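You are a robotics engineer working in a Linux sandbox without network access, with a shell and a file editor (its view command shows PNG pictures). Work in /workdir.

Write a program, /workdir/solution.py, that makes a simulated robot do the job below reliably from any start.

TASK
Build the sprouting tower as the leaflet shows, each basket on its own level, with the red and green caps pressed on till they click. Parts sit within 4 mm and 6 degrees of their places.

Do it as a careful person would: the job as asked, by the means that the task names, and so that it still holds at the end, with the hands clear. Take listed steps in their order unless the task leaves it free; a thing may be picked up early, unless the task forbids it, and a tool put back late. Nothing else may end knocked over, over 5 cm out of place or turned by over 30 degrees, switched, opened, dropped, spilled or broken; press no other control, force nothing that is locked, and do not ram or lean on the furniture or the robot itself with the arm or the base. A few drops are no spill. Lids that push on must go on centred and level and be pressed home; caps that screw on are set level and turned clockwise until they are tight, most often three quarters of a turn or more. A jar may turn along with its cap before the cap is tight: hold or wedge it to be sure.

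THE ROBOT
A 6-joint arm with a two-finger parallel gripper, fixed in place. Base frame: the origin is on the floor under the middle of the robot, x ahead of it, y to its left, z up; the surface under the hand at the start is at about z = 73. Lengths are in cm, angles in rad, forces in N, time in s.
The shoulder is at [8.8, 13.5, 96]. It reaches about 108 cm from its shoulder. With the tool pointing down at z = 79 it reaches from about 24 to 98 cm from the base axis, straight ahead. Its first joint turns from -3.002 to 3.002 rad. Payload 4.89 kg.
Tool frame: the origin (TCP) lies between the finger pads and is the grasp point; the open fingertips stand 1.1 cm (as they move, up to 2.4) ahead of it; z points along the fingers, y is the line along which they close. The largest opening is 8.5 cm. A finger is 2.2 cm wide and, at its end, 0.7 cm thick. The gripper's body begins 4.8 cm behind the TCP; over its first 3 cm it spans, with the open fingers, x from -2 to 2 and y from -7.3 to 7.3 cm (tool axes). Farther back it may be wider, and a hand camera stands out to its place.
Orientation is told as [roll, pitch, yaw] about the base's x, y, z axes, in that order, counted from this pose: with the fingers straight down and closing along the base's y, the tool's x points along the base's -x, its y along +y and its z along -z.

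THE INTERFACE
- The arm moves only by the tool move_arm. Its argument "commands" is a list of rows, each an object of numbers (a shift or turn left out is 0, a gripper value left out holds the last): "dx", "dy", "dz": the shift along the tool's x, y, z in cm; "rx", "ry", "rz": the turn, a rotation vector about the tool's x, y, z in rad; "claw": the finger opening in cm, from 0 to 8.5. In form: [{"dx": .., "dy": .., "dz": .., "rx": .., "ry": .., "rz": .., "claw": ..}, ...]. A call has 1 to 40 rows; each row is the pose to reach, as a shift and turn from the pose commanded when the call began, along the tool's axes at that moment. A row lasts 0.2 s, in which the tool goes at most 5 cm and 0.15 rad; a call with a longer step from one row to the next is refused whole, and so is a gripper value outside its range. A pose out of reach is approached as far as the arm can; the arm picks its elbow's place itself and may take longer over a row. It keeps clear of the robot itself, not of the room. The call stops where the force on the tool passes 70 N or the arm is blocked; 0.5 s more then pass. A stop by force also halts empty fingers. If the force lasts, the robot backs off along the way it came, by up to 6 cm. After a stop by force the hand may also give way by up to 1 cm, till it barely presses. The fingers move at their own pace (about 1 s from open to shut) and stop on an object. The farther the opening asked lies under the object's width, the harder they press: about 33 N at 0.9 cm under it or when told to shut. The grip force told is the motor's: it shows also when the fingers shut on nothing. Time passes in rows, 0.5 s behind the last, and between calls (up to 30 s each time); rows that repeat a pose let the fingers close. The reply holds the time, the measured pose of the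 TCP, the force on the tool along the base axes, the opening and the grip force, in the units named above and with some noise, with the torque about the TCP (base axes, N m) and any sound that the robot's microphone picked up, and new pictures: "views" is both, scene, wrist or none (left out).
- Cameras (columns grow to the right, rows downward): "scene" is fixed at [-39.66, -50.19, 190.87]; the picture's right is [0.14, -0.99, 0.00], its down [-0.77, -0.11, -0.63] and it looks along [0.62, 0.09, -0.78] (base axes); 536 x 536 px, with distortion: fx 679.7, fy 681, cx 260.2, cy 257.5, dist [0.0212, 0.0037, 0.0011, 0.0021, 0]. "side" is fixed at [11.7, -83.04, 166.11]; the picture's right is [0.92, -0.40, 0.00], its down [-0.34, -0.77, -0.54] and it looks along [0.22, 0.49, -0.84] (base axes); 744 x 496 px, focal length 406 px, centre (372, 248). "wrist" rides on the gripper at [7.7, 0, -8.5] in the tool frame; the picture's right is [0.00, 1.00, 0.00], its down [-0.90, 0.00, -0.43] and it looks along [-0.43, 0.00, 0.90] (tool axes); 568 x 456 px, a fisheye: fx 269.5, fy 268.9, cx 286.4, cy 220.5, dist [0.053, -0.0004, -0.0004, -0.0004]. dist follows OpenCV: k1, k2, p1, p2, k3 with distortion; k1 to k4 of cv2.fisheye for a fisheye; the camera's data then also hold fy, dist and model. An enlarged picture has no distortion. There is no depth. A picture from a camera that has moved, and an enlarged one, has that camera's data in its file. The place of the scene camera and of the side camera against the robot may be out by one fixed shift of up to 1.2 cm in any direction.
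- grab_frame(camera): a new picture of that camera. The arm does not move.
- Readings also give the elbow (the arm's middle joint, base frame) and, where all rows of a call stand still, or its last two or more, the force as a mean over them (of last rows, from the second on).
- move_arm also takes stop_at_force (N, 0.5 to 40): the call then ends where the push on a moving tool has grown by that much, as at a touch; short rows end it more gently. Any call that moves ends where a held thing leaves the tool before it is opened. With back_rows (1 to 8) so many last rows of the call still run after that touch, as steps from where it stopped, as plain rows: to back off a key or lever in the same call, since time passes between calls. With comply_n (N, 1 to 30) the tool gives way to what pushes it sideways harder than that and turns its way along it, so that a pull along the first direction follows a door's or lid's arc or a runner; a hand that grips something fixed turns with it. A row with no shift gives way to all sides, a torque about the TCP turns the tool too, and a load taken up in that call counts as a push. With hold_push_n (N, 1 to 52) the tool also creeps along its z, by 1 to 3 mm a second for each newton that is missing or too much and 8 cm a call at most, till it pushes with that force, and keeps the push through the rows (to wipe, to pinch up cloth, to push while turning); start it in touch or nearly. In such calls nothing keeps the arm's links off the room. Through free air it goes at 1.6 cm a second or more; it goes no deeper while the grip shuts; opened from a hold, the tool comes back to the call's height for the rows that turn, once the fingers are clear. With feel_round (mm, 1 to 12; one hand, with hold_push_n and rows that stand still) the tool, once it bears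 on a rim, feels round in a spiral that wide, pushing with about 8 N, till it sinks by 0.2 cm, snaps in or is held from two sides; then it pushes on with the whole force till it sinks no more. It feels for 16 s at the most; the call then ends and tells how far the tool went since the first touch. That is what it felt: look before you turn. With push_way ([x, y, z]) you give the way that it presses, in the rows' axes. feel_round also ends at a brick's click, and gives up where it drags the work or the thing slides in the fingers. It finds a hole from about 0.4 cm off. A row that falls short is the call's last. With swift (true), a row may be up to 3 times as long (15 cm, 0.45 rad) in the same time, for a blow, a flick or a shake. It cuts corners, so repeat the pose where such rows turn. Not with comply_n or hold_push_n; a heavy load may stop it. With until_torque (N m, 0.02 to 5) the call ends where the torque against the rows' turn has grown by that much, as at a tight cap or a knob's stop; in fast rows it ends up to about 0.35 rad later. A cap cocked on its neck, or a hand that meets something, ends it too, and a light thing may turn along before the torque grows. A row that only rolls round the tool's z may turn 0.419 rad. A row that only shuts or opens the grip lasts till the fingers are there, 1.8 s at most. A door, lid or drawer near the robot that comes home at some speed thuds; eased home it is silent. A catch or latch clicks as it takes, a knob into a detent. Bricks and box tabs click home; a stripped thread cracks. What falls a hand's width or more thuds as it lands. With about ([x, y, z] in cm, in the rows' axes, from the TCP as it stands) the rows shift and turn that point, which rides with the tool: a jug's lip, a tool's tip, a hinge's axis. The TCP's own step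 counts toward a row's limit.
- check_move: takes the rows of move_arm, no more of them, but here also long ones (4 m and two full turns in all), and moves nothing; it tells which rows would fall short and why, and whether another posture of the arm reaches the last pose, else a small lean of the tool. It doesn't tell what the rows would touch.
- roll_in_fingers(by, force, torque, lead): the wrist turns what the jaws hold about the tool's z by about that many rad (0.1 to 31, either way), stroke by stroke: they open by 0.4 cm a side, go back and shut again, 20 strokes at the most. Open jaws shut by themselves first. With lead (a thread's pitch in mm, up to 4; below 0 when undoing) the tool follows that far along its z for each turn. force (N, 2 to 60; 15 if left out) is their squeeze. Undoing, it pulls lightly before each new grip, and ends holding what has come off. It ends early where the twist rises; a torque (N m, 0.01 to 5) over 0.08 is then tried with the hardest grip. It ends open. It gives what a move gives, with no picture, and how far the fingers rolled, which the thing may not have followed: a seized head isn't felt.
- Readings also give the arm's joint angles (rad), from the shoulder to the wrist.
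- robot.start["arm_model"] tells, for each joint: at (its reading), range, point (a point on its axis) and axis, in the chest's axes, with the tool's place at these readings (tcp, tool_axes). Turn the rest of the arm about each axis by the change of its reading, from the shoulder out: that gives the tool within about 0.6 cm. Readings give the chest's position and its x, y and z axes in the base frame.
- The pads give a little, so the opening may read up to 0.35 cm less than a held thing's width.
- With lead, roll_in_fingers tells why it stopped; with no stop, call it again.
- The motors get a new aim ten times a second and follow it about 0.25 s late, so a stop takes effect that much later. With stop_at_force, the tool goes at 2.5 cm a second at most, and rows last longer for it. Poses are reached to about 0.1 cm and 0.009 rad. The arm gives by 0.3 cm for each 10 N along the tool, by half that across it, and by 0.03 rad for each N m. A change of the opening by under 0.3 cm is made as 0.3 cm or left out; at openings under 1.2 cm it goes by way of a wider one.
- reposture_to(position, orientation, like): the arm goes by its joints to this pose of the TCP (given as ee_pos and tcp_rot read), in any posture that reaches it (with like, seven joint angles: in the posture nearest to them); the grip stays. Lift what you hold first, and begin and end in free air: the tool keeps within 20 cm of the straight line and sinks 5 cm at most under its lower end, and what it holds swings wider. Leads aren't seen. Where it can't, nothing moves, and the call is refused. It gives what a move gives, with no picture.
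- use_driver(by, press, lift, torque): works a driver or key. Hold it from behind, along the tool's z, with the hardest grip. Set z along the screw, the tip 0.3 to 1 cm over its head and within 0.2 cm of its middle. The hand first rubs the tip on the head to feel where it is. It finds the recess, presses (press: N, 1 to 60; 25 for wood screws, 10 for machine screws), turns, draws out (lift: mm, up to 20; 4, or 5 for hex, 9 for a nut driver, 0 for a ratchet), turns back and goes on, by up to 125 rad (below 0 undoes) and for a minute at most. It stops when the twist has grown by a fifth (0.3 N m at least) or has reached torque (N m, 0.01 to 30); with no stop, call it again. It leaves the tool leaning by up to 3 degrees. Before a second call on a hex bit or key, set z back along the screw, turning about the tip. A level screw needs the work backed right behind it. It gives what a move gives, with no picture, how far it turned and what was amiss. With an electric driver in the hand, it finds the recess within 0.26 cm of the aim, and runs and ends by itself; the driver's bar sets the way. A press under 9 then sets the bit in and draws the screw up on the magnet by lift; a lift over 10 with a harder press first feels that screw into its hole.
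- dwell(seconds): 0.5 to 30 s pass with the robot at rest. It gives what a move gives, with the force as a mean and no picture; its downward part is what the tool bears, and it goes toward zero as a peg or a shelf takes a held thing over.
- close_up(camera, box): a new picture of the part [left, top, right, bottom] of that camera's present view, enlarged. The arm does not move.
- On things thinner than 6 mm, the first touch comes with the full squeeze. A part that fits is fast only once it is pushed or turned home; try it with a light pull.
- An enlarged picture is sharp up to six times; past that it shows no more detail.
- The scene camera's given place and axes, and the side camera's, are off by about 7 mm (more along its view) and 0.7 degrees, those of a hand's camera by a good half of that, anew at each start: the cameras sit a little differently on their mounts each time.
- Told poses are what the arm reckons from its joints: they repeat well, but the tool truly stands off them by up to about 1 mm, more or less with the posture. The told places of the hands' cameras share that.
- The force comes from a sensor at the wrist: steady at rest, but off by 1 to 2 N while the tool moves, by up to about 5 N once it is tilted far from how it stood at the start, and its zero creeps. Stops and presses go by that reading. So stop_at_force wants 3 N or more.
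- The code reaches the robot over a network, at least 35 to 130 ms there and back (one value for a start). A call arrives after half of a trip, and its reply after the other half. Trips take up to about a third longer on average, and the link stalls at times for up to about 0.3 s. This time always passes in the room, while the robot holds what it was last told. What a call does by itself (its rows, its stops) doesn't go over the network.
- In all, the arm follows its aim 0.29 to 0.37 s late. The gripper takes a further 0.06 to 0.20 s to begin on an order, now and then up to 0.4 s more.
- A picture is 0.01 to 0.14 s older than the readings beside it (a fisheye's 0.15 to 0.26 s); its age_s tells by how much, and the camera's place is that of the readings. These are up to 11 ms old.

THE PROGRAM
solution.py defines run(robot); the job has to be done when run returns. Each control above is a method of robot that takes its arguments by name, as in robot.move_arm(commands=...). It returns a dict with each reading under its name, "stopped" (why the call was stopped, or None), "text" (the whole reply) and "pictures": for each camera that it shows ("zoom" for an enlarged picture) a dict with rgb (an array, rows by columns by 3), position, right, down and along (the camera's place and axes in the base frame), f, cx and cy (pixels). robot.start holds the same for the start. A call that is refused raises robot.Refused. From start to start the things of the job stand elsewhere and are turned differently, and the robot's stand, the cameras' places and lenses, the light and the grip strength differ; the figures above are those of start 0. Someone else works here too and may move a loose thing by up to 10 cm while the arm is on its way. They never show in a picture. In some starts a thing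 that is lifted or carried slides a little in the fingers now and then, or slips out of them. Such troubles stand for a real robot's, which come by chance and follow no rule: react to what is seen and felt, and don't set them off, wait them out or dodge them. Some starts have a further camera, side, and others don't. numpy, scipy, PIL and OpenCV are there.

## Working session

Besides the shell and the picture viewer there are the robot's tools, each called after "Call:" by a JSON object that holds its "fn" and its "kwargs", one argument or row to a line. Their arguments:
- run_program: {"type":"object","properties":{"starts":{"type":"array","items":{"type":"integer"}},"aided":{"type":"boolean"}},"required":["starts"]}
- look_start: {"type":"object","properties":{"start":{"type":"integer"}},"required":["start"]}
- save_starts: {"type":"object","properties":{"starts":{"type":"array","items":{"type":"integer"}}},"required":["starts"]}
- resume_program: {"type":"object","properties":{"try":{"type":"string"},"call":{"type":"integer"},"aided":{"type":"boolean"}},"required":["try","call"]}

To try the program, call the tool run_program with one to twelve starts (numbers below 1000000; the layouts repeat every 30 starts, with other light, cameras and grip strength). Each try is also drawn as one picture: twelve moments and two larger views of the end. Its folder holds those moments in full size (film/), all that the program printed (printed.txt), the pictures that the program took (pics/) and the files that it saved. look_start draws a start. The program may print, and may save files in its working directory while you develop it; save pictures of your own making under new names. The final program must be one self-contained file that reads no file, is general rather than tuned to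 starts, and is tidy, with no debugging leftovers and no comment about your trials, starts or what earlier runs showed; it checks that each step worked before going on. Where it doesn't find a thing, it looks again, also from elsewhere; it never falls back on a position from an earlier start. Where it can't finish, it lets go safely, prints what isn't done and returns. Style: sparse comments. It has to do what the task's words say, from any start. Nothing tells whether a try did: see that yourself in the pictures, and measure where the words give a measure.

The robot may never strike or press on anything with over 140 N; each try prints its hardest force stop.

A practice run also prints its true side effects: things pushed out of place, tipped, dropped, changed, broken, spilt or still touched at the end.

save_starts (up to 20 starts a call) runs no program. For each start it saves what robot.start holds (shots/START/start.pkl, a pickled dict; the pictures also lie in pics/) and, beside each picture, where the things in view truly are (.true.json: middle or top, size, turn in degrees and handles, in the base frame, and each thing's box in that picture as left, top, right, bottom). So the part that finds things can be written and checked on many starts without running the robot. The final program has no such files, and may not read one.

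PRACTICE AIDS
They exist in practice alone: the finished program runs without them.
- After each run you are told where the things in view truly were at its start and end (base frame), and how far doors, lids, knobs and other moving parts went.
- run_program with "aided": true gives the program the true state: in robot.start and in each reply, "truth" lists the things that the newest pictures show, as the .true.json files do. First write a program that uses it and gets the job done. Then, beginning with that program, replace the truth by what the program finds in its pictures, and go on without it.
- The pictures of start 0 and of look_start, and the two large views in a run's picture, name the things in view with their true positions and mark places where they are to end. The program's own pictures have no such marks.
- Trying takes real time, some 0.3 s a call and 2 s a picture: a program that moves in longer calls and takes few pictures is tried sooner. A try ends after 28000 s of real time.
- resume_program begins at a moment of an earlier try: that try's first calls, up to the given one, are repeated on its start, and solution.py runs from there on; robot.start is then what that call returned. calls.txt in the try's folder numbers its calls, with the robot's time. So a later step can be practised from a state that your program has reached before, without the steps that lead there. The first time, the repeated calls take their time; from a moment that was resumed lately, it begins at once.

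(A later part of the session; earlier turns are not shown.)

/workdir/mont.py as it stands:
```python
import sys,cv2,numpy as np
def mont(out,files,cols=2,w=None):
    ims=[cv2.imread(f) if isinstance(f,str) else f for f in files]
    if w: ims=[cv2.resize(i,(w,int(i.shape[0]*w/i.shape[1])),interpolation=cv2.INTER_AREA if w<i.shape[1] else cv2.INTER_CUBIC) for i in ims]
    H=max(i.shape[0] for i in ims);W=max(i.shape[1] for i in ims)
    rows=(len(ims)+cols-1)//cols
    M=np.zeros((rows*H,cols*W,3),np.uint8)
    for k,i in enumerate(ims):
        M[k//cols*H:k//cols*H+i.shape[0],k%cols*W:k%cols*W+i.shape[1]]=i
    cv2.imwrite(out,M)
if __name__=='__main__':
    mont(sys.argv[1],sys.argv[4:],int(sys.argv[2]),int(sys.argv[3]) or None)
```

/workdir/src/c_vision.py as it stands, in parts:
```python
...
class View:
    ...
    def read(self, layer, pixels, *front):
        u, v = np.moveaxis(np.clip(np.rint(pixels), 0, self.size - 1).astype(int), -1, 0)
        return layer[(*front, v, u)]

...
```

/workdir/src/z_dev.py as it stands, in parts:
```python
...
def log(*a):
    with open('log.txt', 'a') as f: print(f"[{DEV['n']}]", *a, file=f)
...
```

```bash
cd /workdir; grep -E "^\[[0-9]+\]    short" runs/022_start34/log.txt; sed -n '/^\[22[0-9]\]/,/^\[398\]/p' runs/022_start34/log.txt | grep -vE " hits|TRUE|move [0-9]" | cut -c1-165 | head -80; python - <<'EOF'
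import re,glob,os
from mont import mont
r='022_start34'
c=sorted({int(m) for m in re.findall(r'fit (?:sits|line_up).*view (\d+)',open(f'/workdir/runs/{r}/log.txt').read())})
c=[k for k in c if 225<k<400]+[266,284]; print(c)
mont('/workdir/tmp/m.png',[f'/workdir/runs/{r}/o{k:04d}.jpg' for k in c][:15],5,300)
EOF
```

```text
[33]    short post [101.24  -6.11  78.  ] 
[33]    short post [101.6  -13.88  78.  ] 
[33]    short post [105.3   -9.81  78.  ] 
[222]  fit sits short post 1 0.87 [ 68.33 -25.47  85.94] d [ 0.04  0.06 -0.06] [ 0.8 -0.1 -0. ] view 222
[222] === state saved; tower 8 short post real 392 sim 418.1
[227]  fit study short post 1 0.86 [101.51 -13.86  73.49] d [-0.    0.09 -0.01] [ 0. -0. -0.] view 227
[229] move {'stop_at_force': 5} t 431.5 [101.06 -13.88  79.28] F [0.2, 0.7, 0.9] w 3.44 0.1 
[231] picked short post posture [-0.31 86.89 82.25 -0.33  0.1   0.29] stretch 78
[234]  fit check_hold short post 1 0.78 [ 56.04 -24.45  90.28] d [-0.02 -0.02 -0.11] [-0.3 -0.1 -0. ] view 234
[234]  fit line_up pin 8 0.85 [ 68.41 -25.6   76.2 ] d [ 0.13 -0.07  0.  ] [-0.   0.  -0.2] view 234
[234] seat [ 56.18 -24.36  86.  ] hand z 91.7
[236] move {'stop_at_force': 5} t 447.6 [ 55.78 -24.3   91.81] F [0.1, 0.2, 1.8] w 1.8 28.7 stopped in row 19: touch
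[239]  fit sits short post 1 0.21 [ 56.13 -24.39  86.01] d [-0.05 -0.03  0.01] [-0.2  0.6  0. ] view 239
[239] lost short post [ 56.18 -24.36  90.5 ]
[239] TROUBLE in place the short post did not stay on its seat
[242]  fit sits short post 1 0.40 [ 56.13 -24.4   86.34] d [-0.05 -0.04  0.34] [-1.1 -0.4 -0. ] view 242
[245] move  t 461.8 [ 61.23 -17.83  95.63] F [0.8, -0.3, -0.7] w 2.84 0.0 heard: thud, thud
[248]  fit study short post 1 0.27 [ 62.71 -26.87  96.29] d [ 0.01 -0.03  0.  ] [0. 0. 0.] view 248
[248]  fit study short post 1 0.36 [ 63.19 -26.48  96.41] d [0.61 0.09 0.12] [-0.3  5.6 -0. ] view 248
[250]  fit study short post 1 0.31 [ 68.58 -25.25  85.88] d [ 0.12  1.4  -0.01] [  0.   -0.  -10.3] view 250
[250]  fit study short post 1 0.30 [ 68.52 -25.26  85.74] d [ 0.06  0.01 -0.14] [-0.  -1.1 -0.2] view 250
[256]  fit study short post 1 0.29 [ 86.44 -14.16  75.82] d [-0.81  1.11  0.  ] [-0. -0.  0.] view 256
[256]  fit study short post 1 0.31 [ 86.55 -14.12  75.95] d [ 0.11 -0.03  0.13] [0.9 0.8 0. ] view 256
[258]  fit study short post 1 0.21 [ 88.97 -23.24  76.62] d [ 0.23  0.15 -0.01] [ 0.  -0.   5.6] view 258
[258]  fit study short post 1 0.25 [ 88.92 -23.29  76.42] d [ 0.03  0.06 -0.2 ] [ 0.   3.8 -0.4] view 258
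[260]  fit study short post 1 0.46 [118.39 -18.28  73.87] d [-0.69 -0.88  0.01] [-0.   0.   5.7] view 260
[260]  fit study short post 1 0.50 [118.35 -18.27  74.  ] d [ 0.04 -0.02  0.13] [-0.  -1.7 -5.5] view 260
[262]  fit study short post 1 0.28 [ 81.29 -21.11  74.89] d [-0.13 -0.1  -0.  ] [ 0.  -0.  -0.5] view 262
[262]  fit study short post 1 0.27 [ 81.34 -21.12  74.97] d [ 0.   -0.04  0.08] [ 0.  -0.1  1.2] view 262
[264]  fit study short post 1 0.45 [112.58 -24.82  73.48] d [-0.37 -0.83  0.  ] [ 0.  -0.  12.3] view 264
[264]  fit study short post 1 0.45 [112.56 -24.87  73.31] d [ 0.01  0.05 -0.17] [-0.  -3.   0.2] view 264
[266]  fit study short post 1 0.46 [ 93.36 -23.71  74.71] d [0.01 0.53 0.01] [-0. -0.  0.] view 266
[266]  fit study short post 1 0.69 [ 93.22 -23.64  74.98] d [0.15 0.   0.27] [-2.6  0.2 -0. ] view 266
[266] took in [('short post', [91.1, -22.8, 79.0], 0.5)]
[271]  refresh short post 0.42 [ 93.18 -23.63  75.07]
[272]  fit study short post 1 0.27 [ 93.98 -23.46  75.07] d [-0.69 -0.45  0.  ] [-0.  0.  0.] view 272
[272]  fit study short post 1 0.35 [ 93.94 -23.48  74.87] d [ 0.03  0.03 -0.2 ] [-2.  -2.5 -0. ] view 272
[272] lost short post [ 91.96 -22.85  78.86]
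[272] TROUBLE in inspect the short post is not where it was
[280]  fit study short post 1 0.11 [ 83.36 -18.82  75.81] d [-0.28  0.8   0.  ] [-0.  0. -0.] view 280
[280]  fit study short post 1 0.26 [ 83.41 -18.21  75.65] d [-0.11 -0.6  -0.16] [-6.7  5.4 -0. ] view 280
[282]  fit study short post 1 0.22 [ 88.92 -23.27  76.68] d [-0.1  -0.19 -0.  ] [-0.  -0.   0.1] view 282
[282]  fit study short post 1 0.26 [ 88.9  -23.31  76.23] d [ 0.01  0.05 -0.45] [-0.  -0.3 -0.3] view 282
[284]  fit study short post 1 0.28 [ 81.15 -20.9   74.59] d [-0.   -0.04 -0.  ] [-0. -0.  0.] view 284
[284]  fit study short post 1 0.76 [ 81.52 -21.08  74.64] d [-0.17 -0.38  0.05] [-7.5 -8.7  0.4] view 284
[284] took in [('short post', [80.9, -20.6, 79.2], 0.2)]
[288]  refresh short post 0.33 [ 81.51 -21.07  74.76]
[289]  fit study short post 1 0.25 [ 81.16 -20.68  74.76] d [ 0.52 -0.05 -0.  ] [-0.  0.  0.] view 289
[289]  fit study short post 1 0.58 [ 81.36 -20.59  74.49] d [-0.09 -0.21 -0.27] [-10.8  10.8   0. ] view 289
[293]  refresh short post 0.37 [ 81.14 -20.51  74.97]
[294]  fit study short post 1 0.27 [ 81.15 -20.5   74.97] d [-0.01 -0.02  0.  ] [-0.  0.  0.] view 294
[294]  fit study short post 1 0.36 [ 80.56 -20.8   74.82] d [ 0.5   0.43 -0.15] [ 3.6  5.9 -0. ] view 294
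[294] lost short post [ 78.51 -20.    78.74]
[294] TROUBLE in inspect the short post is not where it was
[299]  fit find_tower base 12 0.79 [ 61.8  -28.44  73.  ] d [-0.14  0.07  0.  ] [-0.  -0.  -0.2] view 299
[299] found tower [ 61.8  -28.44  73.  ] 0.419
[305]  fit study short post 1 0.89 [ 72.44 -42.53  73.9 ] d [ 0.09 -0.05  0.01] [ 0. -0.  0.] view 305
[305] took in [('short post', [72.9, -38.1, 73.9], 1.6)]
[310]  fit study short post 1 0.87 [105.25  -9.79  73.51] d [-0.06  0.    0.01] [0. 0. 0.] view 310
[312] move {'stop_at_force': 5} t 629.8 [104.67  -9.65  79.26] F [-0.8, 0.9, 1.2] w 3.44 0.0 
[314] picked short post posture [-0.23 86.69 82.21 -0.5  -0.01 -0.03] stretch 78
[317]  fit check_hold short post 1 0.67 [ 55.99 -24.11  90.18] d [ 0.01  0.03 -0.16] [0.1 0.2 0. ] view 317
[317]  fit line_up pin 8 0.88 [ 68.28 -25.61  76.2 ] d [-0.01 -0.06  0.  ] [-0.   0.  -0.1] view 317
[317] seat [ 56.05 -24.3   86.  ] hand z 91.64
[319] move {'stop_at_force': 5} t 645.8 [ 55.46 -24.11  91.76] F [-0.5, 0.3, 1.3] w 1.76 27.5 stopped in row 18: touch
[322]  fit sits short post 1 0.85 [ 56.03 -24.3   86.01] d [-0.03 -0.    0.01] [ 0.1  0.2 -0. ] view 322
[322] === state saved; tower 9 short post real 620 sim 649.6
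[324]  fit study short post 1 0.87 [ 72.44 -42.55  73.93] d [-0.02 -0.    0.03] [ 0.  0. -0.] view 324
[332]  fit study short post 1 0.84 [ 72.42 -42.54  73.93] d [0.   0.02 0.03] [ 0. -0. -0.] view 332
[332]  fit study short post 1 0.83 [ 72.42 -42.54  73.91] d [ 0.    0.   -0.01] [-0.  -0.8  0. ] view 332
[334] move {'stop_at_force': 5} t 666.9 [ 72.81 -38.88  75.71] F [0.4, 0.0, 0.2] w 3.44 0.2 
[336] picked short post posture [-0.7  76.13 78.71 -0.   -0.   -0.98] stretch 66
[341]  fit check_hold short post 1 0.92 [ 53.04 -47.38  77.43] d [-0.04 -0.    0.  ] [-0.   0.1 -0. ] view 341
[342] move {'stop_at_force': 4} t 679.3 [ 51.21 -44.17  76.23] F [0.4, -0.5, 0.5] w 1.8 28.0 stopped in row 13: touch
[346]  fit study short post 1 0.92 [ 53.05 -47.36  74.39] d [ 0.06 -0.   -0.01] [ 0.   0.  -0.1] view 346
[352]  fit study short post 1 0.93 [ 53.04 -47.36  74.42] d [0.   0.   0.04] [-0.  0.  0.] view 352
[354] move {'stop_at_force': 5} t 695.5 [ 50.62 -43.12  76.35] F [-0.6, 1.1, 1.0] w 3.44 0.1 
[356] picked short post posture [-0.97 48.2  79.4  -0.55 -0.04 -0.07] stretch 40
[359]  fit check_hold short post 1 0.89 [ 50.81 -43.51  76.49] d [-0.02  0.01 -0.  ] [-0.  -0.4 -0. ] view 359
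[360] move {'stop_at_force': 4} t 707.5 [ 51.74 -45.19  78.46] F [1.3, -1.0, -1.1] w 1.8 28.8 stopped in row 13: touch
[367]  fit study short post 1 0.88 [ 50.82 -43.59  73.5 ] d [-0.01 -0.01  0.  ] [ 0. -0.  0.] view 367
[369] move {'stop_at_force': 5} t 723.6 [ 50.83 -43.61  79.36] F [0.7, 0.1, -0.6] w 3.37 0.1 
[371] picked short post posture [-0.99 61.11 82.34  0.   -0.   -0.06] stretch 52
[234, 239, 242, 317, 322, 374, 379, 391, 394, 397, 266, 284]
```

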